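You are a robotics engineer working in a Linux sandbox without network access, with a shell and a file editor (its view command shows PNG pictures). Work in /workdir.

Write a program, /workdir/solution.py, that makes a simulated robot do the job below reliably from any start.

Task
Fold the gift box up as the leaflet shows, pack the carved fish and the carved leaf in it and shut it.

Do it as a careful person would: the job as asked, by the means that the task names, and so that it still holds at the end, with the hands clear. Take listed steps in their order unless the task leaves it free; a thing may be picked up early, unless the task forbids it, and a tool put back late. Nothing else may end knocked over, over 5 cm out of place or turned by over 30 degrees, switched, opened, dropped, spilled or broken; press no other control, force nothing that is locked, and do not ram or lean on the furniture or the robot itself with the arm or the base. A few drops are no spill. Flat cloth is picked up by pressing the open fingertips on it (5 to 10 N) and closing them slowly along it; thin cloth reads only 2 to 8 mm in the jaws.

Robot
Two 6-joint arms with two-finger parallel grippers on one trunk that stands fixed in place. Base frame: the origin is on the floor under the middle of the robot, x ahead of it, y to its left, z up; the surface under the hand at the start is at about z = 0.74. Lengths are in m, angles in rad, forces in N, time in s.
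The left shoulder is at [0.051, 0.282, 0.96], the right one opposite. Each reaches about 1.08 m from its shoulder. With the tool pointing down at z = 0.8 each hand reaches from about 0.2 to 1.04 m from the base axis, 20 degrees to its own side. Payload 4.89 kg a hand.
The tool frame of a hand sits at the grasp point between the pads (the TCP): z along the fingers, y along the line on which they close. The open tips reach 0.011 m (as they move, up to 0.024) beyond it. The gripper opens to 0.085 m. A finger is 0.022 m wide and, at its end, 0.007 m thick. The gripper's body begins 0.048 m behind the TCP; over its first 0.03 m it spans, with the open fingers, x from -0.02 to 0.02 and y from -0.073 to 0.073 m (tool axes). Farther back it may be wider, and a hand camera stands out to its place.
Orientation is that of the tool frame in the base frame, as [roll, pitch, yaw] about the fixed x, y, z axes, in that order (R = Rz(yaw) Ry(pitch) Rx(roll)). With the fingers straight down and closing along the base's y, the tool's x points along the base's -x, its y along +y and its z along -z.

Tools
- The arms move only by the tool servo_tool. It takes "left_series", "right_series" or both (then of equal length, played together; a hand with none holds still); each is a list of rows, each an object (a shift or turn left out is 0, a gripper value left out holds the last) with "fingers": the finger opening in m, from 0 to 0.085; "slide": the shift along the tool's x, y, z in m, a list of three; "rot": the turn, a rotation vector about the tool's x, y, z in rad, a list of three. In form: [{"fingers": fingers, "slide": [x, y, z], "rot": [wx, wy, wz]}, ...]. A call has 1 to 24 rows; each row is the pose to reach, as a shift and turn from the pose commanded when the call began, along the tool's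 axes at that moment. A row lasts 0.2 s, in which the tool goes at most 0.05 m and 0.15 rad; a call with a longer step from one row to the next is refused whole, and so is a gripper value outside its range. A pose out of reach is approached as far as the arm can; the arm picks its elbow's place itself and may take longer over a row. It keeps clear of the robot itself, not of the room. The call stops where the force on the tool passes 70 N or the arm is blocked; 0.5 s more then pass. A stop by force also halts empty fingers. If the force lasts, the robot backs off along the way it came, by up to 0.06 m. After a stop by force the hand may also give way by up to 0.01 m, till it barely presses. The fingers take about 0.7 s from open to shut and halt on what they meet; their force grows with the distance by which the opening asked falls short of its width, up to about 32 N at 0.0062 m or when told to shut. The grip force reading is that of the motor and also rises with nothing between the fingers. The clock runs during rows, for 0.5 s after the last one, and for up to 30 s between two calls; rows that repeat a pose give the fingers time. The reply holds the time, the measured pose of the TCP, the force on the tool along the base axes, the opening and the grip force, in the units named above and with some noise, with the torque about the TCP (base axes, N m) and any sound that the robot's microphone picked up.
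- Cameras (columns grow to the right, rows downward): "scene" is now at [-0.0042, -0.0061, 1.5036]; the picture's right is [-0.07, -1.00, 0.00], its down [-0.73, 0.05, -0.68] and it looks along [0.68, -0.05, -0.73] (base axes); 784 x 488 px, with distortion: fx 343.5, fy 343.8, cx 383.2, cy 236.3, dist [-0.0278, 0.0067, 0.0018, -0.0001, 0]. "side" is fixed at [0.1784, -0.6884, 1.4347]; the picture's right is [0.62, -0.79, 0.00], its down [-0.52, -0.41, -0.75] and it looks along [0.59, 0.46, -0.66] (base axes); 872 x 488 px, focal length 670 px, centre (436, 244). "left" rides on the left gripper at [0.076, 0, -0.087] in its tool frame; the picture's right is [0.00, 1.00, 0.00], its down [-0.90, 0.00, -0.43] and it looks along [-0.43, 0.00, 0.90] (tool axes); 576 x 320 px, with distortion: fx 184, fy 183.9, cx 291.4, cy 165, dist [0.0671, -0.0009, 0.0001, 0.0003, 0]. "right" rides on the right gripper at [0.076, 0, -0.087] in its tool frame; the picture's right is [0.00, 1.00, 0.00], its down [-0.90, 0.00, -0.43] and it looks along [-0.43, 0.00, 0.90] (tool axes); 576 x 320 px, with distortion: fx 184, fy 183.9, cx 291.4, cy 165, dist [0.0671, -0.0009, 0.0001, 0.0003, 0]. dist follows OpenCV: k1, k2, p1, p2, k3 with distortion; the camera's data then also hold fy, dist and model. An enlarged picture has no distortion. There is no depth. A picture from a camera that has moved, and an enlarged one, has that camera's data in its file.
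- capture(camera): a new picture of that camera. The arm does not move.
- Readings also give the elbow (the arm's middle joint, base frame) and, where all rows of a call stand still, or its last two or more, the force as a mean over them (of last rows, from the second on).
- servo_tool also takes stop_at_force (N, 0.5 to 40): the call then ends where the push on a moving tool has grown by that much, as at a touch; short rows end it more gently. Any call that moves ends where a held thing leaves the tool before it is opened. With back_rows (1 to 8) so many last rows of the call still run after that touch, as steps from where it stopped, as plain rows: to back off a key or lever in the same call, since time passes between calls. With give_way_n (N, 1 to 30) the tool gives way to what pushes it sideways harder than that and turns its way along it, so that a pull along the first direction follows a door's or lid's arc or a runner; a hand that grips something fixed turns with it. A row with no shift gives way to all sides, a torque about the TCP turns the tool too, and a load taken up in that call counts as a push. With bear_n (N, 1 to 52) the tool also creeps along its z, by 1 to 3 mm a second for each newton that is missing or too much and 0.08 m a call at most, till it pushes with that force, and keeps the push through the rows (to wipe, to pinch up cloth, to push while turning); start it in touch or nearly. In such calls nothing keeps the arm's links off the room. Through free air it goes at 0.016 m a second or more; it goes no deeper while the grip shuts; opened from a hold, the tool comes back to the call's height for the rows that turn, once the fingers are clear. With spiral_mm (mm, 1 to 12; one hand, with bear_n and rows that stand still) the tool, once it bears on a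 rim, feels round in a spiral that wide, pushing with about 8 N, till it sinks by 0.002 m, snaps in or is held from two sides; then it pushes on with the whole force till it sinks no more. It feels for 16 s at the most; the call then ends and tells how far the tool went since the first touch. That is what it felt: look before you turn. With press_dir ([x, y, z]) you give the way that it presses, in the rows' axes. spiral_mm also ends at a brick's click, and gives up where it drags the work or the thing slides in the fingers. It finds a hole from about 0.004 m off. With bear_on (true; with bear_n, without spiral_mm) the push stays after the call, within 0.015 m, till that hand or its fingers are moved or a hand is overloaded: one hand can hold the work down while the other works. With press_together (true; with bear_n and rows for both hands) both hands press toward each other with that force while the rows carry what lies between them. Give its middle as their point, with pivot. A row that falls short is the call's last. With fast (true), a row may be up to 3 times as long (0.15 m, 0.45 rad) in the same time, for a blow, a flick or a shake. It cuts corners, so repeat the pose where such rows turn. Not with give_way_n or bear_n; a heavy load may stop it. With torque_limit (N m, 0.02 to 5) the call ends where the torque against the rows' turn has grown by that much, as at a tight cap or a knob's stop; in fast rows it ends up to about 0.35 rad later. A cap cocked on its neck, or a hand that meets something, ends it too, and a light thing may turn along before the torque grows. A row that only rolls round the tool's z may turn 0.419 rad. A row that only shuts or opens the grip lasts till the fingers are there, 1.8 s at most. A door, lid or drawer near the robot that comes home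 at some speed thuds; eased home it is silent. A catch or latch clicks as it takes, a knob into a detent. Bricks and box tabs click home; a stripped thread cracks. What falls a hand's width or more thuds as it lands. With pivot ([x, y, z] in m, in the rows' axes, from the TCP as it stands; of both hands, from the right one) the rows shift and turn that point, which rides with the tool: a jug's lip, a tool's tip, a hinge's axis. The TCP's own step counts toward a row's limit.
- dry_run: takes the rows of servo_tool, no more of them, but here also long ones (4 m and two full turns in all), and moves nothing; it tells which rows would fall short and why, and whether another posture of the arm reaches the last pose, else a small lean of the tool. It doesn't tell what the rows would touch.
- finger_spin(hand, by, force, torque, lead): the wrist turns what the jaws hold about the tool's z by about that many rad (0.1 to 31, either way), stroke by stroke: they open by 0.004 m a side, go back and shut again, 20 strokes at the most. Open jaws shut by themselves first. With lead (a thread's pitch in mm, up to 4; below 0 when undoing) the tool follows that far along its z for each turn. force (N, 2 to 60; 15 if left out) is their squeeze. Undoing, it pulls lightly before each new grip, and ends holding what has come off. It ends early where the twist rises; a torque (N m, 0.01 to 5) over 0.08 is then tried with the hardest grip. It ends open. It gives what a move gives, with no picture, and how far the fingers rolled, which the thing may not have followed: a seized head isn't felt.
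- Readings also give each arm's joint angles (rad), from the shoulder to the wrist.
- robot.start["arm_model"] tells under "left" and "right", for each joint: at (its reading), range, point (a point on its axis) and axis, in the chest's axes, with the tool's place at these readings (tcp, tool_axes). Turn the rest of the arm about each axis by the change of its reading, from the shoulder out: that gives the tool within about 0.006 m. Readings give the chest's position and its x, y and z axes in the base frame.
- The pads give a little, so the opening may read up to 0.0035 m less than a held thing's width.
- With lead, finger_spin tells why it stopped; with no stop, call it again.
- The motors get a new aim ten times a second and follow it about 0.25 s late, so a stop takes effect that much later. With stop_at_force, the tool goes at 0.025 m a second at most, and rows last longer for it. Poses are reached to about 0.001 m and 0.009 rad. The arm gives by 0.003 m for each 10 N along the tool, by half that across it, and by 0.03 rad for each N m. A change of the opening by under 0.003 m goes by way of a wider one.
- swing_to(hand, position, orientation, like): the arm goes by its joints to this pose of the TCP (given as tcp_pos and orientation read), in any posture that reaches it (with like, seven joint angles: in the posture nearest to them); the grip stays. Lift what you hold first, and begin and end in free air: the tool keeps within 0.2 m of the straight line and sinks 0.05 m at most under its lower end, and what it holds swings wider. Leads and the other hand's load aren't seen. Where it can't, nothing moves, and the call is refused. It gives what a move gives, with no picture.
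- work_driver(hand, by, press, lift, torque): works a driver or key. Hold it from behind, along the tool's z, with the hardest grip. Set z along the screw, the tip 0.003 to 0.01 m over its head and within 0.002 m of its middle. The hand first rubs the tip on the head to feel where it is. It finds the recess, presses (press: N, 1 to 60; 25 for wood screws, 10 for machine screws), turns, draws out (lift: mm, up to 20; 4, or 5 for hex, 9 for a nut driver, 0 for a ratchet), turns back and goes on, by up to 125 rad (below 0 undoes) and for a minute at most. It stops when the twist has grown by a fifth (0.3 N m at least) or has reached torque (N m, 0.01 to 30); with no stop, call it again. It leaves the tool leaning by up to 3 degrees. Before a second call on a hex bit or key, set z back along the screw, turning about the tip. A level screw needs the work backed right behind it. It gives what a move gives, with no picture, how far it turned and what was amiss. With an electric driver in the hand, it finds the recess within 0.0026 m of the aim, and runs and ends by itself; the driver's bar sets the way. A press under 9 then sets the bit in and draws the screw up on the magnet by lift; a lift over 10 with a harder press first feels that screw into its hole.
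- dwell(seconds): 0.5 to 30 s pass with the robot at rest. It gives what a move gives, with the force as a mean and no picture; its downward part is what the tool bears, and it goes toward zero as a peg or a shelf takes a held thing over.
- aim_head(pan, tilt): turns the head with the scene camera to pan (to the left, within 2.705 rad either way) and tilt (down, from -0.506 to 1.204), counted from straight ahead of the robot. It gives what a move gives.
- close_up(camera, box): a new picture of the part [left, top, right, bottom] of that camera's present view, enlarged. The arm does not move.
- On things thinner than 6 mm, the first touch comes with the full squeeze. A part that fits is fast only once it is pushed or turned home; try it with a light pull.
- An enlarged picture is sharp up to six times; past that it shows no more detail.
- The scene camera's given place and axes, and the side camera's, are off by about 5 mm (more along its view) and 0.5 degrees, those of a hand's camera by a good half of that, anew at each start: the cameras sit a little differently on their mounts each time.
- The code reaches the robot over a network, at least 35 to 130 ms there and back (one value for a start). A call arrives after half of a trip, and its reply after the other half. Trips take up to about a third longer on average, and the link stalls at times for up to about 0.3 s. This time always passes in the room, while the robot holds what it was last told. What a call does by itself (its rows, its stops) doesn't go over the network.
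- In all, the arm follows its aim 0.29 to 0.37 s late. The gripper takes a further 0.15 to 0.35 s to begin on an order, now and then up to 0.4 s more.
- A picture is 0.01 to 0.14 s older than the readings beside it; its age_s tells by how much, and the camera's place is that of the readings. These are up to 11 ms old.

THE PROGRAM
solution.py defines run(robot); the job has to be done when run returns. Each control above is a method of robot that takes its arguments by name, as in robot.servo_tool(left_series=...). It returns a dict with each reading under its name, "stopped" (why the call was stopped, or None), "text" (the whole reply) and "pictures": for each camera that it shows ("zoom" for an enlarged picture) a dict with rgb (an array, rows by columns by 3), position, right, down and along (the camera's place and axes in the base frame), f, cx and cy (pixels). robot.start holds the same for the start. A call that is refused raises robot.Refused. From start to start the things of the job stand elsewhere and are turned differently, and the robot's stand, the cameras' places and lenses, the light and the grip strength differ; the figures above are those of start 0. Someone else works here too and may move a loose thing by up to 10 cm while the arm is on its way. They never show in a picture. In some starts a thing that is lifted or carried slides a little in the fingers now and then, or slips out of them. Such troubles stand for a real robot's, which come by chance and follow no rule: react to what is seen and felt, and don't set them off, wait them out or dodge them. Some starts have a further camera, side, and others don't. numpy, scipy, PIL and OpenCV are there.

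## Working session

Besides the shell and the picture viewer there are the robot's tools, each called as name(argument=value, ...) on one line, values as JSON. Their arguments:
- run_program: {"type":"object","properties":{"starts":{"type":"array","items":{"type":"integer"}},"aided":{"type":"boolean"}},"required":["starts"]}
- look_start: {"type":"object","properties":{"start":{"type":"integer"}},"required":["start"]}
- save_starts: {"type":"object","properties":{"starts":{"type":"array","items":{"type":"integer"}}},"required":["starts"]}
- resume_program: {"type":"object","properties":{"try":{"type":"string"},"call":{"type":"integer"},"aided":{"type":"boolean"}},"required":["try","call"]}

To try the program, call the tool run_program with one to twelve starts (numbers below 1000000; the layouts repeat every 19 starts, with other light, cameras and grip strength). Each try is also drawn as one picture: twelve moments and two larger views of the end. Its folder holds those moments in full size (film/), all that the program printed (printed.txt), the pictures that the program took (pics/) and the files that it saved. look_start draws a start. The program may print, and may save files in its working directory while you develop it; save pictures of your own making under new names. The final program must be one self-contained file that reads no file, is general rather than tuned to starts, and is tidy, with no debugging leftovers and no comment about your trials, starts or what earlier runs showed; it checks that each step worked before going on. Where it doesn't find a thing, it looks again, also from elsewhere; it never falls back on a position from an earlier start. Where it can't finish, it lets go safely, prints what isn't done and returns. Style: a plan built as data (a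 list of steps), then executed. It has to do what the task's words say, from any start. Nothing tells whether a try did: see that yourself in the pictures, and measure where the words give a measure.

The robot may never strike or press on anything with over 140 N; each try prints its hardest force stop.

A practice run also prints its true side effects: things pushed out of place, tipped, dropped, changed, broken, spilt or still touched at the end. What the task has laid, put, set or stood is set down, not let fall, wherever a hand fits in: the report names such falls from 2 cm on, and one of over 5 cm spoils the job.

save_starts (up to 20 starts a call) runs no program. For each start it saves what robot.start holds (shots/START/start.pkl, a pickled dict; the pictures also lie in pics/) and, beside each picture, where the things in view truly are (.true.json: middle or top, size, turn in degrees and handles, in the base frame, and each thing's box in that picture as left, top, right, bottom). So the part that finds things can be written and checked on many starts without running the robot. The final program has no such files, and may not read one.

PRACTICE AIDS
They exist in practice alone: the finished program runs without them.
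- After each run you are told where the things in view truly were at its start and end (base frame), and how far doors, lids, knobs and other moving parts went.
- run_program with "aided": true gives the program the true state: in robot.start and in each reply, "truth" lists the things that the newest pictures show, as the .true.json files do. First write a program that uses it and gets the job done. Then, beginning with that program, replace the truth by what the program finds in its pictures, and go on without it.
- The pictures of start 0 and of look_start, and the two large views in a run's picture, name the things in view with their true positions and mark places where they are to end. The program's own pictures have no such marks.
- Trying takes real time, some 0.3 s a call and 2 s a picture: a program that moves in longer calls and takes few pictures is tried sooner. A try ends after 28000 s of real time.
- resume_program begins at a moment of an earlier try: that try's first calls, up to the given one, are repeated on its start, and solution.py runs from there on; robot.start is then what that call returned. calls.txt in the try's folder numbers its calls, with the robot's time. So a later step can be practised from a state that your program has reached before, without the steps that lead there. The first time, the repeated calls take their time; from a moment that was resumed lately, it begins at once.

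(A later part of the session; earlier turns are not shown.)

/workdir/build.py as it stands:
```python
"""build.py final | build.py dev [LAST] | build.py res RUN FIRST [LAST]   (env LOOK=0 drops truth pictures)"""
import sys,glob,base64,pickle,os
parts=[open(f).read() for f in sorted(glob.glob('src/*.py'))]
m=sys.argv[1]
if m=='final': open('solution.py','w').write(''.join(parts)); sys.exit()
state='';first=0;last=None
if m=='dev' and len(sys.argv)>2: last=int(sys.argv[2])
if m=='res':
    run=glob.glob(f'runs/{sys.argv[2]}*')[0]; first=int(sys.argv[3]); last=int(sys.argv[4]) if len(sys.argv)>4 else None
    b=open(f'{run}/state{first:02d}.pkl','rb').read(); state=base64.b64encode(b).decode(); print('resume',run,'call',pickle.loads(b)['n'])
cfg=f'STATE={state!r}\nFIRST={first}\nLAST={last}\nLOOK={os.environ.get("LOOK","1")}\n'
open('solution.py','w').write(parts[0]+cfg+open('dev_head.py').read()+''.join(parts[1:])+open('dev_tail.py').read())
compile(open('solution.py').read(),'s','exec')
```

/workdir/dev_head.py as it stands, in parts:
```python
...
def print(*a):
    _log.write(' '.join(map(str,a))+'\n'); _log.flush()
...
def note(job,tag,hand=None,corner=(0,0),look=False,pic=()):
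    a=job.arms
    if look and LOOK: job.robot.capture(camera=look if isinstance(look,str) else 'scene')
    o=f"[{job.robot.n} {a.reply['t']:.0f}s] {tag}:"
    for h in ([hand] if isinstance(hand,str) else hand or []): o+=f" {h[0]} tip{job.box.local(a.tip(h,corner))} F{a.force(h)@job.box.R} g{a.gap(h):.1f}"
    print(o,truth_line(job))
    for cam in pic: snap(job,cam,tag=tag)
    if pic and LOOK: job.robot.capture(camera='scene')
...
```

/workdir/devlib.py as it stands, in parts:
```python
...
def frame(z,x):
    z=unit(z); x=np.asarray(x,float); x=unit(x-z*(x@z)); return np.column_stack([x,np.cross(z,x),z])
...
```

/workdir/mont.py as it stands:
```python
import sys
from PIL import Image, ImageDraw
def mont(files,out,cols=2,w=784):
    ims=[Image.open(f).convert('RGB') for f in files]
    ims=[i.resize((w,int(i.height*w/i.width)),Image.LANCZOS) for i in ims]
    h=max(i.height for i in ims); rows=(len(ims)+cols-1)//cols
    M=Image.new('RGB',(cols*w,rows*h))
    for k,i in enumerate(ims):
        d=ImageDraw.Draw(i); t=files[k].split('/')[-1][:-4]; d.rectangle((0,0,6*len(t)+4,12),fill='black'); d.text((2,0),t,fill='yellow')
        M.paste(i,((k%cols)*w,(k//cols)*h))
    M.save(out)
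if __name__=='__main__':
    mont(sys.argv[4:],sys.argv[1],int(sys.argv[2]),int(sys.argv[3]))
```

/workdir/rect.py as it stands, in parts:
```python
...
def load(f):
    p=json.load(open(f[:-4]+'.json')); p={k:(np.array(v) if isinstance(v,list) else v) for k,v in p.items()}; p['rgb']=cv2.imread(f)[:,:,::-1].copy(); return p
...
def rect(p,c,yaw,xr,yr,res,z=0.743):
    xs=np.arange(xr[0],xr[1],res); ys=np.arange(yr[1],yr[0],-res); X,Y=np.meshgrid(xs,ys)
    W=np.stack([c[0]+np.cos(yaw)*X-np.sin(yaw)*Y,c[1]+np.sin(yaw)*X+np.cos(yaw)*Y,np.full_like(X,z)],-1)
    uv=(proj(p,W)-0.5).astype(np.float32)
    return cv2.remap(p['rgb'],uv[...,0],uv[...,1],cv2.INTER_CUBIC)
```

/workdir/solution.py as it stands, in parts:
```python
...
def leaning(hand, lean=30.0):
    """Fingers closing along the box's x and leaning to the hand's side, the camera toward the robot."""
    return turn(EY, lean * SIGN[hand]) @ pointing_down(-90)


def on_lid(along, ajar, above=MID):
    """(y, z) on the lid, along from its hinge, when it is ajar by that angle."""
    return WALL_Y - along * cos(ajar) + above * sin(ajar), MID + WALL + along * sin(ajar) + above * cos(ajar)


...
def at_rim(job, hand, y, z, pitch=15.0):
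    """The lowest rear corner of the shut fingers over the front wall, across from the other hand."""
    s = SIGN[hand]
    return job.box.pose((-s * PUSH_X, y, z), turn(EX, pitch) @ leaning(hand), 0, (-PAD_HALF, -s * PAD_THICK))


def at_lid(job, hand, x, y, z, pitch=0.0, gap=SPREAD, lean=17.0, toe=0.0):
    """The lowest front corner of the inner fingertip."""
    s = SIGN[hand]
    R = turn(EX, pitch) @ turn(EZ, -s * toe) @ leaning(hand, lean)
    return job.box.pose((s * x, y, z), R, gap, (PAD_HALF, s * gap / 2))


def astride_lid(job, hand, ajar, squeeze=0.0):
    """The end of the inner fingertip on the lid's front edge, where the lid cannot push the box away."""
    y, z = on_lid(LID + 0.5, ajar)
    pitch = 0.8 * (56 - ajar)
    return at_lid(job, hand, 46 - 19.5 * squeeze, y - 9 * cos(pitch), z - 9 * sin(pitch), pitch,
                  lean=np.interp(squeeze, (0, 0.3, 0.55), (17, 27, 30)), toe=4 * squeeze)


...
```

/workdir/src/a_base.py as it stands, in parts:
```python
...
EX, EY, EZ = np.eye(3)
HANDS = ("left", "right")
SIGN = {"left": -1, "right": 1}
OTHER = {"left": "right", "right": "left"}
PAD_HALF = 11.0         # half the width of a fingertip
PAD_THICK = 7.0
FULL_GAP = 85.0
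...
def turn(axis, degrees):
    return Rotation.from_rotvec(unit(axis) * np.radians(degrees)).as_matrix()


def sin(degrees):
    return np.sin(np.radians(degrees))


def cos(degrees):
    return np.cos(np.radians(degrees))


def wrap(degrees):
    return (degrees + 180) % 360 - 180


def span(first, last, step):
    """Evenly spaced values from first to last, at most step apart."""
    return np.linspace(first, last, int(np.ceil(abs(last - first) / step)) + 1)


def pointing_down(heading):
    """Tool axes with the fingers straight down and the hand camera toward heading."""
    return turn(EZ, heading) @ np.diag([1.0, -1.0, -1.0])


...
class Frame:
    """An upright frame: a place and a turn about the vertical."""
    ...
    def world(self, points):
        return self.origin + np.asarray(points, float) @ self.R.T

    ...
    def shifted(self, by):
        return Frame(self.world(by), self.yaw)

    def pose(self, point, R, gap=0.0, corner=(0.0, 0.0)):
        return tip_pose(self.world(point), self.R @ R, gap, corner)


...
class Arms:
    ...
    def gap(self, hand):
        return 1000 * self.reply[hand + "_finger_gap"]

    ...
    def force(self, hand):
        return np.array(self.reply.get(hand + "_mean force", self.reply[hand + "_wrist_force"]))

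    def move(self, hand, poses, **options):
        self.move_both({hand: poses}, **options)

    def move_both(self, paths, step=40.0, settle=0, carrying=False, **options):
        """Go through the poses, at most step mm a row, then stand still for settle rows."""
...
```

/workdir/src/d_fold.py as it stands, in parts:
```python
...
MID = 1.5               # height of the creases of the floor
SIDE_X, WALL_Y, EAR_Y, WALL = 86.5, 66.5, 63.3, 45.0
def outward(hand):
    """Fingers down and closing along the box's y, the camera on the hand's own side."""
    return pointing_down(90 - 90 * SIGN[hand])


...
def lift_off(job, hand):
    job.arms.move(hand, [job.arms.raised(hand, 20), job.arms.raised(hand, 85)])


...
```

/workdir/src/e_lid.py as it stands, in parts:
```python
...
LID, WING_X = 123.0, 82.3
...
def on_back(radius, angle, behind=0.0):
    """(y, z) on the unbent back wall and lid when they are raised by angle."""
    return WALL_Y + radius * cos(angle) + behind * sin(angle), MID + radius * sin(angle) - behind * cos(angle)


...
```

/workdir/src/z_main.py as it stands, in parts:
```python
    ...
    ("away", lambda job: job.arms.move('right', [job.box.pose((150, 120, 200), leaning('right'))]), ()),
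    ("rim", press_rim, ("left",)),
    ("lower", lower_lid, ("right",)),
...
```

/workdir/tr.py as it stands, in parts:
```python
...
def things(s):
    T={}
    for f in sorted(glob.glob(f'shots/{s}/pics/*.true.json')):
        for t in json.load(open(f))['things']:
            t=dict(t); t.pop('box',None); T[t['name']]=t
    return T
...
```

```bash
cd /workdir && ./L | grep -v "away done"
```

```text
15:58:44
runs/031_start18
[133 270s] rim: l tip[ 33.8 -53.8  50.1] F[-4.1 -2.5 15.4] g0.0 box[-1 -1  1] 0/0 BW36 FLAP58 RW43
[133 270s] == 38 rim done (8): box[-1 -1  1] 0/0 BW36 FLAP58 RW43
[136 275s] upright: r tip[ 45.9  74.  149.3] F[0.  0.5 0.5] g57.5 box[ 0 -1  2] 0/0 BW82 LID7 FLAP58 RW43
[137 277s] 56: r tip[ 45.8   1.1 145.2] F[0.2 1.2 0.3] g57.5 box[ 0 -1  4] 0/2 BW91 LID31 FLAP58 RW43
[138 280s] over: r tip[ 45.7 -10.9 154.8] F[-0.4  0.2  1.1] g57.5 box[ 0 -1  1] 0/0 BW91 LID29 FLAP58 RW43
[139 282s] on top: r tip[ 46.1 -10.8 152. ] F[ 0.4 -1.4  4.5] g57.9 box[ 0 -1  1] 0/0 BW87 LID34 FLAP60 RW43
[139 282s] == 39 lower done (30): box[ 0 -1  1] 0/0 BW87 LID34 FLAP60 RW43
[141 283s] rim left: l tip[ 40.6 -72.   55.5] F[-0.1 -0.   0.2] g0.0 r tip[ 73.4   0.6 143. ] F[ 0.2 -1.2  3.8] g57.9 box[ 0 -1  1] 0/0 BW86 LID36 FLAP60 RW43
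[143 287s] both: l tip[-73.2  -0.3 142.3] F[ 0.4 -0.3  0.4] g57.2 r tip[ 73.3   0.1 142.4] F[-0.3 -1.6  1.5] g57.9 box[0 0 1] 0/0 LID38 FLAP60 LW43 RW43
[144 290s] squeezed: l tip[-54.5  -1.3 136.4] F[-6.8 -0.3  0.6] g58.8 r tip[ 54.3  -1.2 135.3] F[ 7.5 -0.4  1.1] g59.1 box[0 9 1] 0/0 LID42 FLAP59 LW96 RW97
[145 292s] 42: l tip[-53.9 -22.  117.3] F[-6.7  0.3  1. ] g58.8 r tip[ 54.3 -21.5 116.5] F[6.4 0.2 0.8] g58.8 box[ 0 11  1] 0/0 LID48 FLAP59 LW97 RW98
[146 294s] 30: l tip[-53.6 -34.4  97.3] F[-6.8  0.1  0.5] g58.8 r tip[ 54.2 -34.2  96.6] F[6.5 0.2 0.7] g58.8 box[1 9 1] 0/0 LID59 FLAP59 LW98 RW98
[147 297s] 23: l tip[-66.6 -14.4  77.3] F[-0.1  0.1  0.1] g69.2 r tip[ 67.  -14.2  77.1] F[-0.4  0.2  1.3] g69.6 box[-2 33  1] 2/0 LID70 FLAP58 LW87 RW87
[147 297s] == 40 wings done (58): box[-2 33  1] 2/0 LID70 FLAP58 LW87 RW87
[150 303s] tucked: l tip[ 41.4 -61.   58.6] F[0.  0.3 0.1] g0.0 r tip[ 67.2 -13.9  77. ] F[-0.1 -0.1  0.8] g69.6 box[-2 33  1] 2/0 BW91 LID70 FLAP58 LW87 RW87
[151 305s] 13: l tip[ 41.5 -61.   58.6] F[0.1 0.2 0.1] g0.0 r tip[ 67.1 -19.1  60.3] F[-0.5  0.6  1.3] g69.6 box[-2 33  2] 2/0 BW91 LID78 FLAP58 LW87 RW87
[153 309s] shut: l tip[  40.9 -111.9  101.4] F[ 0.4  0.4 -0.2] g0.0 r tip[ 66.3 -21.5  39.6] F[ 0.7  0.8 10.5] g71.3 box[-3 33  1] 2/0 BW90 LID88 FLAP6 LW87 RW87
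[154 312s] free: l tip[  40.9 -111.7  101.3] F[0.2 0.3 0.2] g0.0 r tip[ 66.6 -22.9 104.7] F[-0.  -0.1  0.3] g68.8 box[-2 32  1] 2/0 BW89 LID87 FLAP28 LW87 RW87
[156 322s] dwell: box[-2 32  1] 2/0 BW89 LID87 FLAP28 LW87 RW87
[158 343s] dwell: box[-2 32  1] 2/0 BW89 LID87 FLAP28 LW87 RW87
[158 343s] == 41 tuck done (114): box[-2 32  1] 2/0 BW89 LID87 FLAP28 LW87 RW87
[158 343s] end: box[-2 32  1] 2/0 BW89 LID87 FLAP28 LW87 RW87
```

```bash
cd /workdir
ls runs/003*/pics/*.png runs/002*/pics/*.png | tr '\n' ' '; python3 mont.py pics/b.png 4 350 runs/003*/pics/0*zoom.png runs/002*/pics/00[49]_zoom.png; cat rect.py tr.py
```

```text
runs/002_start13/pics/000_left.png runs/002_start13/pics/000_right.png runs/002_start13/pics/000_scene.png runs/002_start13/pics/000_side.png runs/002_start13/pics/003_scene.png runs/002_start13/pics/004_zoom.png runs/002_start13/pics/005_zoom.png runs/002_start13/pics/006_zoom.png runs/002_start13/pics/007_zoom.png runs/002_start13/pics/008_zoom.png runs/002_start13/pics/009_zoom.png runs/002_start13/pics/012_right.png runs/003_start13/pics/000_left.png runs/003_start13/pics/000_right.png runs/003_start13/pics/000_scene.png runs/003_start13/pics/000_side.png runs/003_start13/pics/002_right.png runs/003_start13/pics/003_zoom.png runs/003_start13/pics/005_right.png runs/003_start13/pics/006_zoom.png runs/003_start13/pics/009_right.png runs/003_start13/pics/010_zoom.png runs/003_start13/pics/012_left.png runs/003_start13/pics/013_zoom.png runs/003_start13/pics/016_zoom.png runs/003_start13/pics/018_zoom.png runs/003_start13/pics/021_zoom.png runs/003_start13/pics/022_zoom.png runs/003_start13/pics/024_zoom.png import numpy as np, cv2, json
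def load(f):
    p=json.load(open(f[:-4]+'.json')); p={k:(np.array(v) if isinstance(v,list) else v) for k,v in p.items()}; p['rgb']=cv2.imread(f)[:,:,::-1].copy(); return p
def proj(p,X):
    d=np.asarray(X)-p['position']; z=d@p['along']; x=d@p['right']/z; y=d@p['down']/z
    if 'dist' in p:
        k1,k2,p1,p2,k3=p['dist']; r2=x*x+y*y; g=1+k1*r2+k2*r2**2+k3*r2**3
        x,y=x*g+2*p1*x*y+p2*(r2+2*x*x), y*g+p1*(r2+2*y*y)+2*p2*x*y
    return np.stack([p['cx']+p['f']*x,p['cy']+p.get('fy',p['f'])*y],-1)
def rect(p,c,yaw,xr,yr,res,z=0.743):
    xs=np.arange(xr[0],xr[1],res); ys=np.arange(yr[1],yr[0],-res); X,Y=np.meshgrid(xs,ys)
    W=np.stack([c[0]+np.cos(yaw)*X-np.sin(yaw)*Y,c[1]+np.sin(yaw)*X+np.cos(yaw)*Y,np.full_like(X,z)],-1)
    uv=(proj(p,W)-0.5).astype(np.float32)
    return cv2.remap(p['rgb'],uv[...,0],uv[...,1],cv2.INTER_CUBIC)
import json,glob,pickle
def things(s):
    T={}
    for f in sorted(glob.glob(f'shots/{s}/pics/*.true.json')):
        for t in json.load(open(f))['things']:
            t=dict(t); t.pop('box',None); T[t['name']]=t
    return T
if __name__=='__main__':
    for n,t in sorted(things(0).items()): print(t)
    for s in range(19):
        T=things(s); d=pickle.load(open(f'shots/{s}/start.pkl','rb'))
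        print('---',s,list(d['pictures']),d['left_tcp_pos'],d['right_tcp_pos'],d['chest position'],d['head pan, tilt'])
        for n,t in sorted(T.items()):
            if n.startswith('gift box ') and n!='gift box inside' and n!='gift box lid':continue
            print('  ',n,t.get('centre',t.get('top')),t.get('size'),t.get('yaw'),t.get('foot_top_z'))
```

View /workdir/pics/b.png

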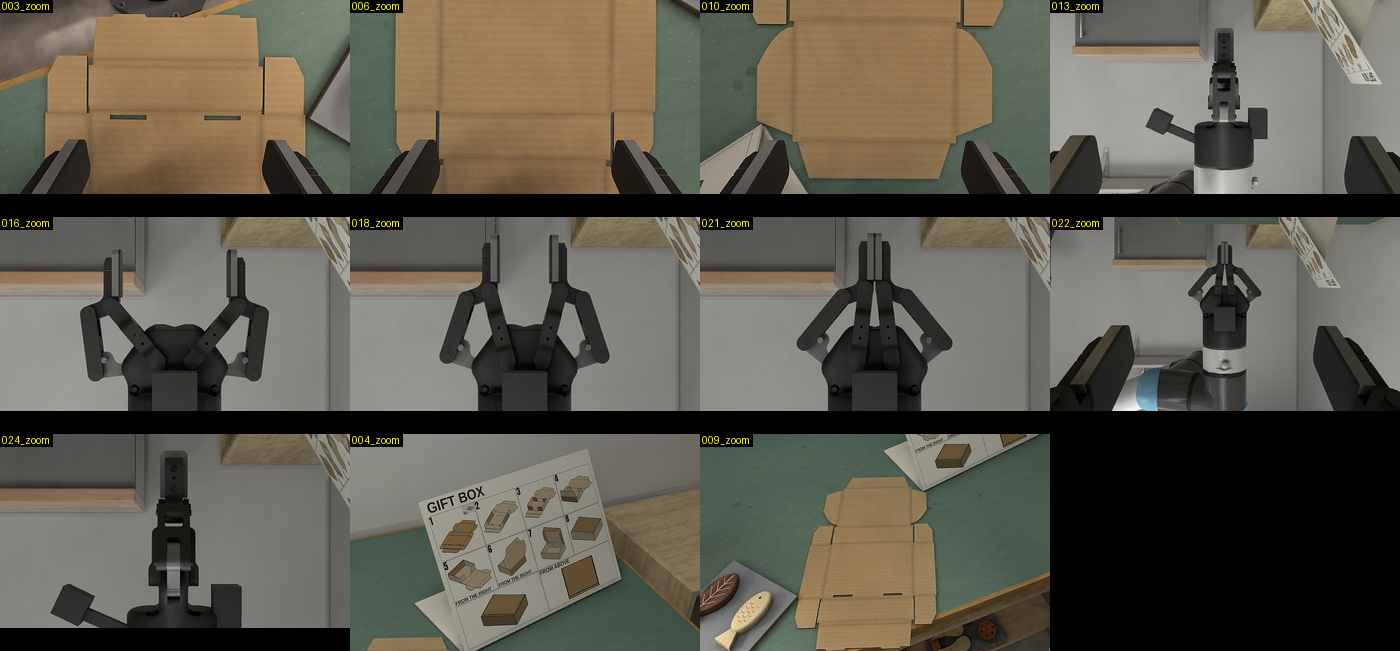

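```bash
cd /workdir && cat > src/f_pack.py <<'E'
# ---------------------------------------------------------------- packing

def pack(job, name, x):
    arms, hand = job.arms, "left"
    job.robot.capture(camera='scene')
    t = {t['name']: t for t in job.robot.truth}.get('carved ' + name) or {'fish': dict(centre=[.627, .278, 0], yaw=-104), 'leaf': dict(centre=[.709, .258, 0], yaw=-104)}[name]
    item = Frame((1000 * t['centre'][0], 1000 * t['centre'][1], 749), 180 + wrap(2 * t['yaw']) / 2)

    def over(frame, z, gap=68):
        return frame.pose((0, 0, z), pointing_down(0), 45)._replace(gap=gap)
    arms.move(hand, [over(item, 120)], settle=1)
    cv2.imwrite(f's{job.robot.n}_{name}.png', job.robot.close_up(camera='left', box=[144, 60, 432, 220])['pictures']['zoom']['rgb'][:, :, ::-1])
    arms.move(hand, [over(item, 25), over(item, 10), over(item, 3)], settle=1)
    arms.move(hand, [over(item, 3, 0)], settle=3)
    note(job, 'gripped', hand)
    place = Frame(job.box.world((x, 4, 3)), job.box.yaw - 90 - 30)
    arms.move(hand, [over(item, 15, 0), over(item, 70, 0), over(place, 76, 0)], settle=8, carrying=True, step=30)
    note(job, 'carried', hand)
    cv2.imwrite(f's{job.robot.n}_{name}.png', job.robot.capture(camera='left')['pictures']['left']['rgb'][:, :, ::-1])
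    arms.move(hand, [over(place, z, 0) for z in (40, 15, 8, 4, 2.5)], settle=2, carrying=True)
    note(job, 'down', hand)
    arms.move(hand, [over(place, 2.5, arms.gap(hand) + 9)], settle=2)
    lift_off(job, hand)
    note(job, 'placed', hand, pic=['side'] if name == 'leaf' else [])


E
cat > src/g_shut.py <<'E'
# ---------------------------------------------------------------- shutting

def leaning(hand, lean=30.0):
    """Fingers closing along the box's x and leaning to the hand's side, the camera toward the robot."""
    return turn(EY, lean * SIGN[hand]) @ pointing_down(-90)


def on_lid(along, ajar, above=MID):
    """(y, z) on the lid, along from its hinge, when it is ajar by that angle."""
    return WALL_Y - along * cos(ajar) + above * sin(ajar), MID + WALL + along * sin(ajar) + above * cos(ajar)


def at_rim(job, hand, y, z, pitch=22.0):
    """The lowest rear corner of the shut fingers over the front wall, across from the other hand."""
    s = SIGN[hand]
    return job.box.pose((-s * 36, y, z), turn(EX, pitch) @ leaning(hand), 0, (-PAD_HALF, -s * PAD_THICK))


def at_lid(job, hand, y, z, pitch=0.0, x=50.0, lean=17.0, toe=0.0, gap=58.0):
    """The lowest front corner of the inner fingertip."""
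    s = SIGN[hand]
    R = turn(EX, pitch) @ turn(EZ, -s * toe) @ leaning(hand, lean)
    return job.box.pose((s * x, y, z), R, gap, (PAD_HALF, s * gap / 2))


def astride_lid(job, hand, ajar, squeeze=0.0):
    """The end of the inner fingertip on the lid's front edge, where the lid cannot push the box away."""
    y, z = on_lid(LID + 0.5, ajar)
    folded, slope = np.clip(squeeze / 0.6, 0, 1), 56 - ajar
    return at_lid(job, hand, y - 11 * cos(slope), z - 11 * sin(slope), 14 - 8 * folded + 0.8 * slope,
                  53.5 - 25 * squeeze, 31 + 4 * folded, 3 * folded)


def press_rim(job, hand):
    arms = job.arms
    arms.move(hand, [at_rim(job, hand, -54, z) for z in (120, 60)])
    arms.move(hand, [at_rim(job, hand, -54, 42)], step=5, settle=2)
    note(job, 'rim', hand, (-11, 7), look=True)


def lower_lid(job, hand):
    arms = job.arms
    arms.move(hand, [at_lid(job, hand, 222, z) for z in (200, 80)])
    edge = [on_back(WALL + LID, a, MID) for a in span(35, 88, 6)]
    arms.move(hand, [at_lid(job, hand, y, z - 20) for y, z in edge]
              + [at_lid(job, hand, *on_lid(104 + 12 * k, 85 - 29 * k), -20 * k) for k in span(0, 1, 0.2)], settle=2)
    note(job, '56', hand, (11, 29))
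    arms.move(hand, [at_lid(job, hand, *on_lid(LID + 12, 54), -20)], step=5, settle=4)
    note(job, 'over', hand, (11, 29))
    arms.move(hand, [astride_lid(job, hand, 56)], step=8, settle=6)
    note(job, 'on top', hand, (11, 29))
    push = arms.force(hand) @ job.box.R
    assert push[2] > push[1]


def tuck_wings(job, hand):
    arms = job.arms
    start = astride_lid(job, hand, 56)
    arms.move(hand, [at_rim(job, hand, -60, 56), at_rim(job, hand, -80, 90), at_rim(job, hand, -80, 190),
                     start._replace(p=start.p + 70 * EZ), start._replace(p=start.p + 15 * EZ), start], settle=1)
    note(job, 'both', HANDS, look=True)
    arms.move_both({h: [astride_lid(job, h, 56, k) for k in span(0.1, 1, 0.1)] for h in HANDS}, settle=2)
    note(job, 'squeezed', HANDS)
    arms.move_both({h: [astride_lid(job, h, a, 1) for a in span(53, 42, 3)] for h in HANDS}, settle=2)
    note(job, '42', HANDS)
    assert arms.force('left')[2] + arms.force('right')[2] < 9
    arms.move_both({h: [astride_lid(job, h, a, 1) for a in span(39, 24, 3)] for h in HANDS}, settle=2)
    note(job, '24', HANDS)
    arms.move_both({h: [arms.aim[h]._replace(p=arms.aim[h].p + job.box.R @ (SIGN[h] * x, 0, z)) for x, z in ((7, 0), (14, 1), (30, 20), (70, 70))] for h in HANDS}, settle=1)
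    note(job, 'free', HANDS)


def tuck_flap(job, hand):
    arms, closer = job.arms, OTHER[hand]
    job.box = box = job.box.shifted((0, 12, 0))

    def backing(ajar, behind=0.0, up=0.0):
        """The rear fingertip behind the back wall, the front one on the lid."""
        pitch = -ajar - 8
        return box.pose((0, WALL_Y + 2 + behind, 36 + up), turn(EX, pitch) @ outward(closer), FULL_GAP, (0, -SIGN[closer] * FULL_GAP / 2))

    def tucking(y, z=57):
        return box.pose((0, y, z), turn(EX, 15) @ pointing_down(-90), 0, (-PAD_HALF, 0))
    arms.move(hand, [tucking(-110, 130), tucking(-110)])
    arms.move(closer, [backing(28, 20, 70), backing(28, 20), backing(27)], settle=1)
    note(job, 'backed', HANDS, look=True)
    arms.move(hand, [tucking(-51)], step=6, settle=2)
    note(job, 'tucked', HANDS, pic=['side'])
    arms.move(closer, [backing(a) for a in span(24, 11, 2.5)], settle=2)
    note(job, '11', HANDS)
    arms.move(hand, [tucking(-78), tucking(-100, 100)])
    arms.move(closer, [backing(a) for a in span(9, -2, 2.5)], settle=2)
    note(job, 'shut', HANDS)
    arms.move(closer, [backing(4, 5, 5), backing(4, 10, 70)], settle=2)
    note(job, 'free', HANDS)
    arms.reply = job.robot.dwell(seconds=10)
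    note(job, 'dwell', look=True)


E
python3 - <<'E'
s=open('src/z_main.py').read()
s=s.replace('''    ("rim", press''','''    ("fish", pack, ("fish", 37)),
    ("leaf", pack, ("leaf", -37)),
    ("rim", press''')
open('src/z_main.py','w').write(s)
E
python3 build.py res 028 38
```

```text
resume runs/028_start18 call 130
```

resume_program(try="runs/028_start18", call=130, aided=true)

```text
start 18: the program ran to its end; ended at 362 s after 50 calls; force stops 0; side effects: none; picture: runs/032_start18/film.png
truly, at the start (base frame, m): gift box middle [0.725, 0.017, 0.741], turned -83.0 degrees; carved fish middle [0.627, 0.278, 0.758], turned -104.0 degrees; gift box inside top [0.726, 0.018, 0.743], turned -83.0 degrees; carved leaf middle [0.709, 0.258, 0.758], turned -104.0 degrees; order board middle [0.668, 0.267, 0.744], turned -104.0 degrees; duster middle [0.686, 0.499, 0.758], its own corners [[0.747, 0.561, 0.741], [0.788, 0.443, 0.753], [0.56, 0.438, 0.741], [0.644, 0.606, 0.741]], 34% lying open; gift box left side middle [0.711, 0.126, 0.741], turned to 0.0 degrees (shut 90.0, open 0.0); gift box right front ear middle [0.647, -0.102, 0.741], turned to -0.0 degrees (shut 90.0, open 0.0); orange t-shirt middle [0.891, 0.477, 0.783], its own corners (two of the hem, then the upper outer ends) [[0.9, 0.383, 0.744], [0.874, 0.487, 0.742], [1.019, 0.397, 0.752], [0.825, 0.412, 0.741]], the middle of its top edge [0.924, 0.587, 0.744], 12% lying open; gift box left front ear middle [0.62, 0.114, 0.741], turned to -0.0 degrees (shut 90.0, open 0.0); gift box inner wall middle [0.585, 0.0, 0.741], turned to 0.0 degrees (shut 90.0, open 0.0); gift box wall top middle [0.61, 0.003, 0.741], turned to -0.0 degrees (shut 90.0, open 0.0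); gift box left back ear middle [0.799, 0.136, 0.741], turned to 0.0 degrees (shut 90.0, open 0.0); gift box front wall middle [0.636, 0.006, 0.741], turned to -0.0 degrees (shut 90.0, open 0.0); gift box right side middle [0.738, -0.091, 0.741], turned to 0.0 degrees (shut 90.0, open 0.0); gift box left lid wing middle [0.887, 0.137, 0.741], turned to 0.0 degrees (shut 90.0, open 0.0)
truly, at the end (base frame, m): gift box middle [0.636, -0.07, 0.741], turned -91.0 degrees; carved fish middle [0.64, -0.109, 0.752], turned 149.0 degrees; gift box inside top [0.638, -0.07, 0.743], turned -91.0 degrees; carved leaf middle [0.641, -0.035, 0.752], turned 150.0 degrees; gift box lid middle [0.641, -0.07, 0.787], turned to 88.7 degrees (shut 90.0, open 0.0); gift box wall top middle [0.572, -0.069, 0.787], turned to 86.4 degrees (shut 90.0, open 0.0); gift box back wall middle [0.702, -0.071, 0.764], turned to 90.6 degrees (shut 90.0, open 0.0); gift box front wall middle [0.569, -0.069, 0.764], turned to 89.3 degrees (shut 90.0, open 0.0); gift box lid flap middle [0.579, -0.069, 0.77], turned to 91.5 degrees (shut 90.0, open 0.0); gift box inner wall middle [0.576, -0.069, 0.765], turned to 92.7 degrees (shut 90.0, open 0.0); gift box left back ear middle [0.699, -0.009, 0.764], turned to 91.9 degrees (shut 90.0, open 0.0); gift box right back ear middle [0.698, -0.132, 0.764], turned to 90.6 degrees (shut 90.0, open 0.0); gift box right front ear middle [0.572, -0.128, 0.765], turned to 89.6 degrees (shut 90.0, open 0.0); gift box left lid wing middle [0.639, 0.013, 0.771], turned to 87.4 degrees (shut 90.0, open 0.0); gift box right lid wing middle [0.637, -0.153, 0.771], turned to 87.4 degrees (shut 90.0, open 0.0); gift box left side middle [0.637, 0.017, 0.764], turned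 to 89.0 degrees (shut 90.0, open 0.0)
truly, parts that move: gift box left side turns from 90 (shut) to 0 (open) degrees: 0 at the start, 0 to 89 on the way, 89 at the end; gift box right front ear turns from 90 (shut) to 0 (open) degrees: -0 at the start, -0 to 90.8 on the way, 89.6 at the end; gift box left front ear turns from 90 (shut) to 0 (open) degrees: -0 at the start, -0 to 89.6 on the way, 89.6 at the end; gift box inner wall turns from 90 (shut) to 0 (open) degrees: 0 at the start, 0 to 92.9 on the way, 92.7 at the end; gift box wall top turns from 90 (shut) to 0 (open) degrees: -0 at the start, -0 to 86.4 on the way, 86.4 at the end; gift box left back ear turns from 90 (shut) to 0 (open) degrees: 0 at the start, 0 to 92.1 on the way, 91.9 at the end; gift box front wall turns from 90 (shut) to 0 (open) degrees: -0 at the start, -0 to 90.6 on the way, 89.3 at the end; gift box right side turns from 90 (shut) to 0 (open) degrees: 0 at the start, 0 to 89 on the way, 89 at the end
```

```bash
cd /workdir && ./L 3 520 | grep -v "away done"
```

```text
16:03:35
runs/032_start18
[135 274s] gripped: l tip[-346.6    2.3   11. ] F[-0.1 -0.2  0.4] g41.7 box[-1 -1  1] 0/0 BW36 FLAP58 LW43 RW43
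[136 280s] carried: l tip[38.   3.1 78.6] F[ 0.3 -0.1 -0.3] g41.7 box[-1 -1  1] 0/0 BW36 RW43
[138 282s] down: l tip[38.   3.5  5.3] F[ 0.  -0.2 -0. ] g41.7 box[ 0 -1  1] 0/0 BW36 LW43 RW43
[140 285s] placed: l tip[38.3  2.8 92.1] F[-0.3  0.9 -0.2] g50.4 box[ 0 -1  1] 0/0 BW36 LW43 RW43
[140 285s] == 38 fish done (28): box[ 0 -1  1] 0/0 BW36 LW43 RW43
[145 293s] gripped: l tip[-326.    84.8   11.9] F[ 0.1 -0.1 -0.1] g49.9 box[ 0 -1  1] 0/0 BW36 FLAP58 LW43 RW43
[146 299s] carried: l tip[-35.    3.8  79.7] F[ 0.1  0.2 -0.3] g49.9 box[ 0 -1  1] 0/0 BW36 LW43 RW43
[148 301s] down: l tip[-35.9   3.6   6.9] F[-0.1  0.1 -0.5] g49.9 box[ 0 -1  1] 0/0 BW36 LW43 RW43
[150 304s] placed: l tip[-36.    3.2  94.9] F[ 0.2 -0.  -0.3] g58.9 box[ 0 -1  1] 0/0 BW36 LW43 RW43
[153 304s] == 39 leaf done (62): box[ 0 -1  1] 0/0 BW36 LW43 RW43
[156 308s] rim: l tip[ 36.4 -54.4  50. ] F[-1.7 -1.6 14.5] g0.2 box[ 0 -1  1] 0/0 BW36 FLAP58 RW43
[156 308s] == 40 rim done (69): box[ 0 -1  1] 0/0 BW36 FLAP58 RW43
[158 315s] 56: r tip[ 49.4   2.8 143.5] F[-0.   1.2 -0. ] g57.6 box[ 0 -1  3] 0/2 BW91 LID31 FLAP58 LW43 RW43
[159 317s] over: r tip[ 49.7 -11.9 156.9] F[0.2 0.5 0.6] g58.0 box[ 0 -1  1] 0/0 BW91 LID31 FLAP58 LW43 RW43
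[160 320s] on top: r tip[ 53.5 -13.4 151. ] F[ 1.  -1.   3.2] g58.0 box[ 0 -1  1] 0/0 BW86 LID35 FLAP61 LW43 RW49
[160 320s] == 41 lower done (90): box[ 0 -1  1] 0/0 BW86 LID35 FLAP61 LW43 RW49
[162 324s] both: l tip[-78.6   0.5 139.3] F[-0.3 -0.4  2.3] g58.9 r tip[ 78.2   1.5 137.7] F[0.  0.4 0.1] g58.0 box[0 0 1] 0/0 LID37 FLAP61 LW47 RW49
[163 327s] squeezed: l tip[-55.3  -1.2 135.6] F[-7.7 -0.2  1.8] g59.8 r tip[ 56.3  -1.  134.6] F[ 7.7  0.2 -0.4] g59.3 box[-1  2  1] -2/0 LID36 FLAP59 LW98 RW92
[164 329s] 42: l tip[-55.5 -21.2 115.8] F[-6.7 -0.6  1.1] g59.8 r tip[ 55.4 -21.1 115.4] F[ 7.7 -0.6  1.9] g59.3 box[-1  3  1] -2/0 LID47 FLAP59 LW101 RW93
[165 331s] 24: l tip[-54.8 -37.9  83.7] F[-6.8  0.3 -0.2] g59.8 r tip[ 54.9 -37.7  84. ] F[7.2 0.1 2.5] g59.3 box[-1  4  2] -2/0 LID65 FLAP59 LW106 RW93
[166 333s] free: l tip[-122.6  -39.2  153.2] F[-0.4  0.8 -0.2] g58.5 r tip[123.2 -37.4 152. ] F[-0.8 -0.8  0.9] g57.8 box[1 3 1] -1/0 LID64 FLAP58 LW87 RW87
[166 333s] == 42 wings done (114): box[1 3 1] -1/0 LID64 FLAP58 LW87 RW87
[169 339s] backed: l tip[   0.2 -121.5   54.7] F[0.5 0.5 0. ] g0.0 r tip[-0.2 34.  59.7] F[ 0.1 -0.2 -0.1] g85.2 box[ 1 -9  1] -1/0 BW91 LID64 FLAP58 LW87 RW87
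[170 343s] tucked: l tip[  1.2 -63.8  52.4] F[ 1.1 -5.  -0.1] g0.0 r tip[-0.2 35.5 63.5] F[-1.4  5.2  6.3] g86.1 box[1 2 1] -1/0 BW88 LID61 FLAP78 LW87 RW87
[173 345s] 11: l tip[  0.7 -62.9  53.9] F[ 0.  -3.5 -0.3] g0.0 r tip[-0.7 29.4 52. ] F[-0.1  2.2  5.1] g86.2 box[1 2 1] -1/0 BW91 LID75 FLAP104 LW87 RW87
[175 349s] shut: l tip[  -0.1 -109.7   97.8] F[-0.1 -0.  -0. ] g0.0 r tip[-0.2 25.9 42. ] F[0.6 0.7 3. ] g86.2 box[1 0 1] -1/0 BW91 LID89 FLAP92 LW87 RW87
[176 351s] free: l tip[   0.2 -110.4   97.6] F[-0.3 -0.2  0.1] g0.0 r tip[  0.2  36.8 114. ] F[ 0.3 -0.5  0.3] g85.1 box[1 0 1] -1/0 BW91 LID89 FLAP92 LW87 RW87
[178 361s] dwell: box[1 0 1] -1/0 BW91 LID89 FLAP92 LW87 RW87
[178 361s] == 43 tuck done (157): box[1 0 1] -1/0 BW91 LID89 FLAP92 LW87 RW87
[178 361s] end: box[1 0 1] -1/0 BW91 LID89 FLAP92 LW87 RW87
```

View /workdir/pics/a.png

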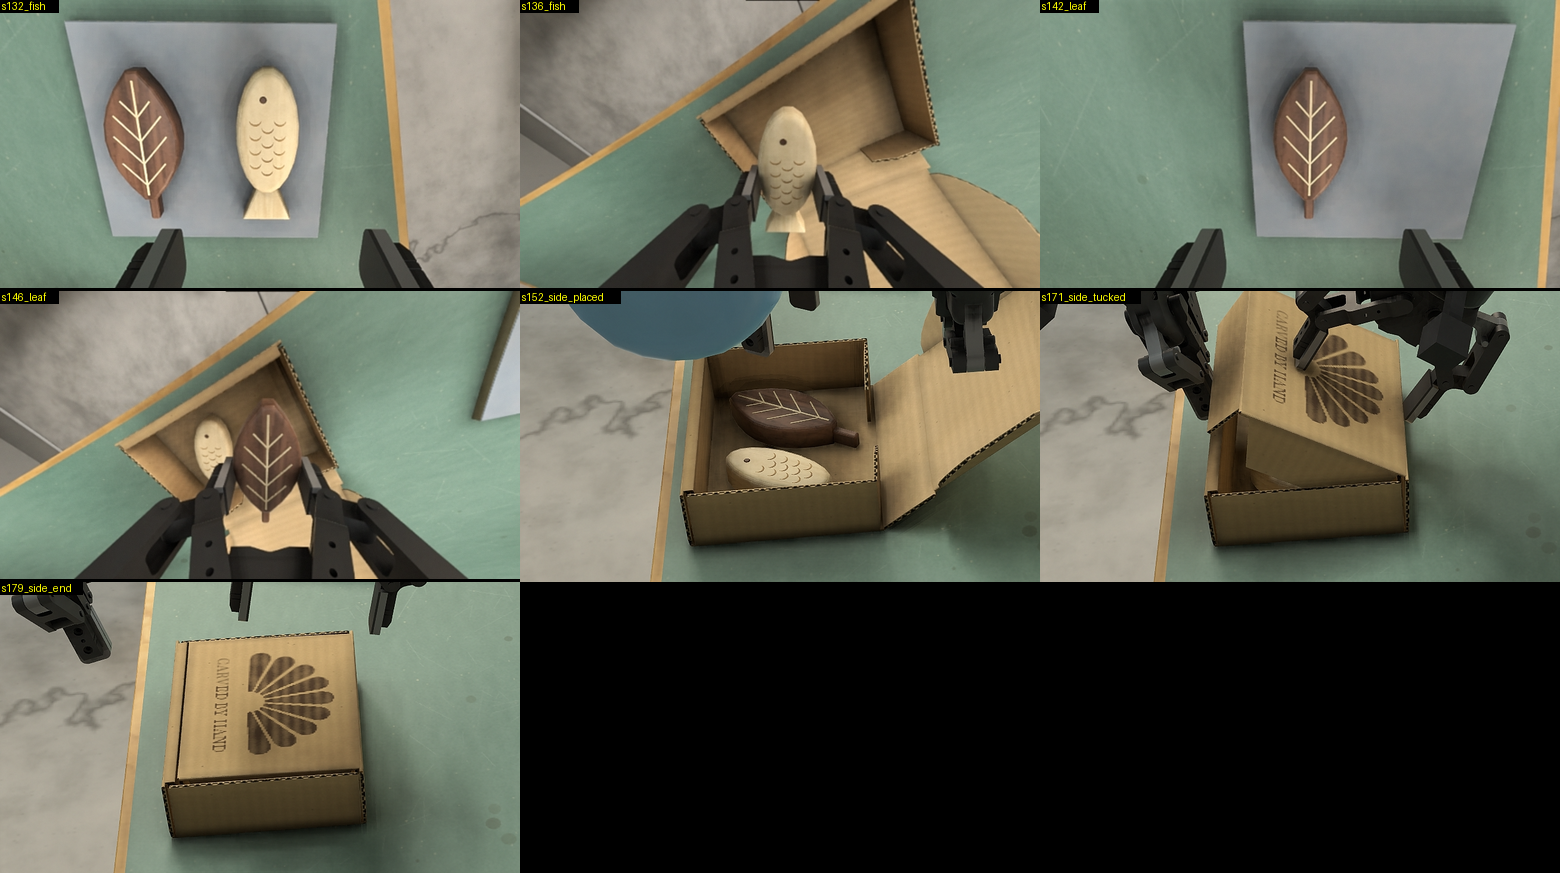

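```bash
cd /workdir
mkdir -p bak && cp -r src bak/src_032
python3 - <<'E'
import pickle,numpy as np
from tr import things
for s in range(19):
    T=things(s); d=pickle.load(open(f'shots/{s}/start.pkl','rb'))
    f=lambda n:(f"{T[n]['centre'][0]*1000:.0f},{T[n]['centre'][1]*1000:.0f},{T[n].get('yaw',0):.0f}" if n in T else '-')
    print(s,'box',f('gift box'),'board',f('order board'),'leaflet',*[f(n) for n in T if 'leafl' in n],'edge',round(T['duster']['centre'][0]*1000-155) if 'duster' in T else '-','dy',T.get('duster',{}).get('centre',[0,0])[1],'shirt',f('orange t-shirt'),'side' in d['pictures'],[n for n in T if not n.startswith(('gift','carved','order','duster','orange','leafl'))])
print(d['arm_model']['left']); print([k for k in d])
E
```

```text
0 box 763,-146,99 board 710,201,-173 leaflet edge 481 dy 0.449 shirt - True []
1 box 817,-163,-31 board 636,172,-175 leaflet edge 531 dy 0.349 shirt - True []
2 box 727,-179,-98 board 712,115,-63 leaflet edge 531 dy 0.349 shirt 891,327,0 True []
3 box 626,-177,-105 board 649,93,151 leaflet edge 481 dy 0.349 shirt - True []
4 box 632,-169,-125 board 776,109,-138 leaflet edge 431 dy 0.349 shirt 791,327,0 True []
5 box 697,-148,-113 board - leaflet edge - dy 0 shirt - True []
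6 box 780,-177,-86 board 628,101,-6 leaflet edge 531 dy 0.349 shirt 891,327,0 True []
7 box 580,-108,-78 board 539,275,93 leaflet edge 431 dy 0.449 shirt 791,427,0 True []
8 box 778,-133,-84 board 743,139,-96 leaflet edge 531 dy 0.349 shirt 891,327,0 True []
9 box 766,-91,-94 board 677,185,-81 leaflet edge 531 dy 0.399 shirt - True []
10 box 719,-56,-64 board 673,225,177 leaflet edge 481 dy 0.449 shirt 841,427,0 True []
11 box 675,-217,-87 board 660,42,-175 leaflet edge 481 dy 0.299 shirt - True []
12 box 692,-74,140 board 668,305,111 leaflet edge 531 dy 0.499 shirt 891,477,0 True []
13 box 581,-143,-110 board - leaflet 886,-507,-77 edge 431 dy 0.349 shirt 791,327,0 True ['box leaflet']
14 box 628,-90,-87 board 619,217,-19 leaflet edge 481 dy 0.449 shirt 841,427,0 True []
15 box 786,-141,-62 board 737,165,-111 leaflet 995,-485,-98 edge 531 dy 0.399 shirt 891,377,0 True ['box leaflet']
16 box 695,-155,-72 board 704,121,-4 leaflet edge 531 dy 0.399 shirt - True []
17 box 577,-76,158 board 770,260,-149 leaflet edge 431 dy 0.499 shirt 791,477,0 True []
18 box 725,17,-83 board 668,267,-104 leaflet edge 531 dy 0.499 shirt 891,477,0 True []
{'at': [-0.09372, 0.29112, 0.0, 1.62333, 1.91428, 1.57062, -0.09372], 'range': [[-2.96706, 2.96706], [-1.65806, 1.95477], [0.0, 0.0], [0.03491, 2.86234], [-1.15192, 4.76475], [-2.96706, 2.96706], [-3.05433, 3.05433]], 'point': [[0.06, 0.42, 0.0], [0.0729, 0.2826, 0.0], [0.0729, 0.2826, 0.0], [0.1821, 0.4244, 0.4071], [0.5496, 0.459, 0.2751], [0.5614, 0.3325, 0.2751], [0.661, 0.3419, 0.1751]], 'axis': [[0.0, 0.0, -1.0], [-0.0936, 0.9956, 0.0], [0.0, 0.0, 0.0], [-0.0936, 0.9956, 0.0], [0.0936, -0.9956, 0.0], [0.9956, 0.0936, -0.0001], [0.0001, 0.0001, 1.0]], 'slides': [False, False, False, False, False, False, False], 'tcp': [0.661, 0.3419, 0.033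], 'tool_axes': [[-1.0, 0.0, 0.0001], [0.0, 1.0, -0.0001], [-0.0001, -0.0001, -1.0]]}
['stopped', 'text', 't', 'left_tcp_pos', 'left_orientation', 'left_wrist_force', 'left_ft_torque', 'left_finger_gap', 'left_finger_force', 'left_joint angles', 'left_elbow', 'right_tcp_pos', 'right_orientation', 'right_wrist_force', 'right_ft_torque', 'right_finger_gap', 'right_finger_force', 'right_joint angles', 'right_elbow', 'chest position', 'chest axes', 'head pan, tilt', 'pictures', 'arm_model']
```

```bash
cd /workdir && python3 - <<'E'
import numpy as np,cv2
from rect import *
ims=[]
for s in range(19):
    p=load(f'shots/{s}/pics/000_scene.png')
    im=rect(p,(0,0),-np.pi/2,(-0.65,0.75),(0.35,1.35),0.0045,0.741)[:,:,::-1].copy()
    cv2.putText(im,str(s),(4,16),0,0.6,(0,0,255),2); ims.append(im)
ims.append(ims[0]*0)
cv2.imwrite('pics/b.png',np.vstack([np.hstack(ims[i:i+5]) for i in range(0,20,5)]))
E
```

```text
(no output)
```

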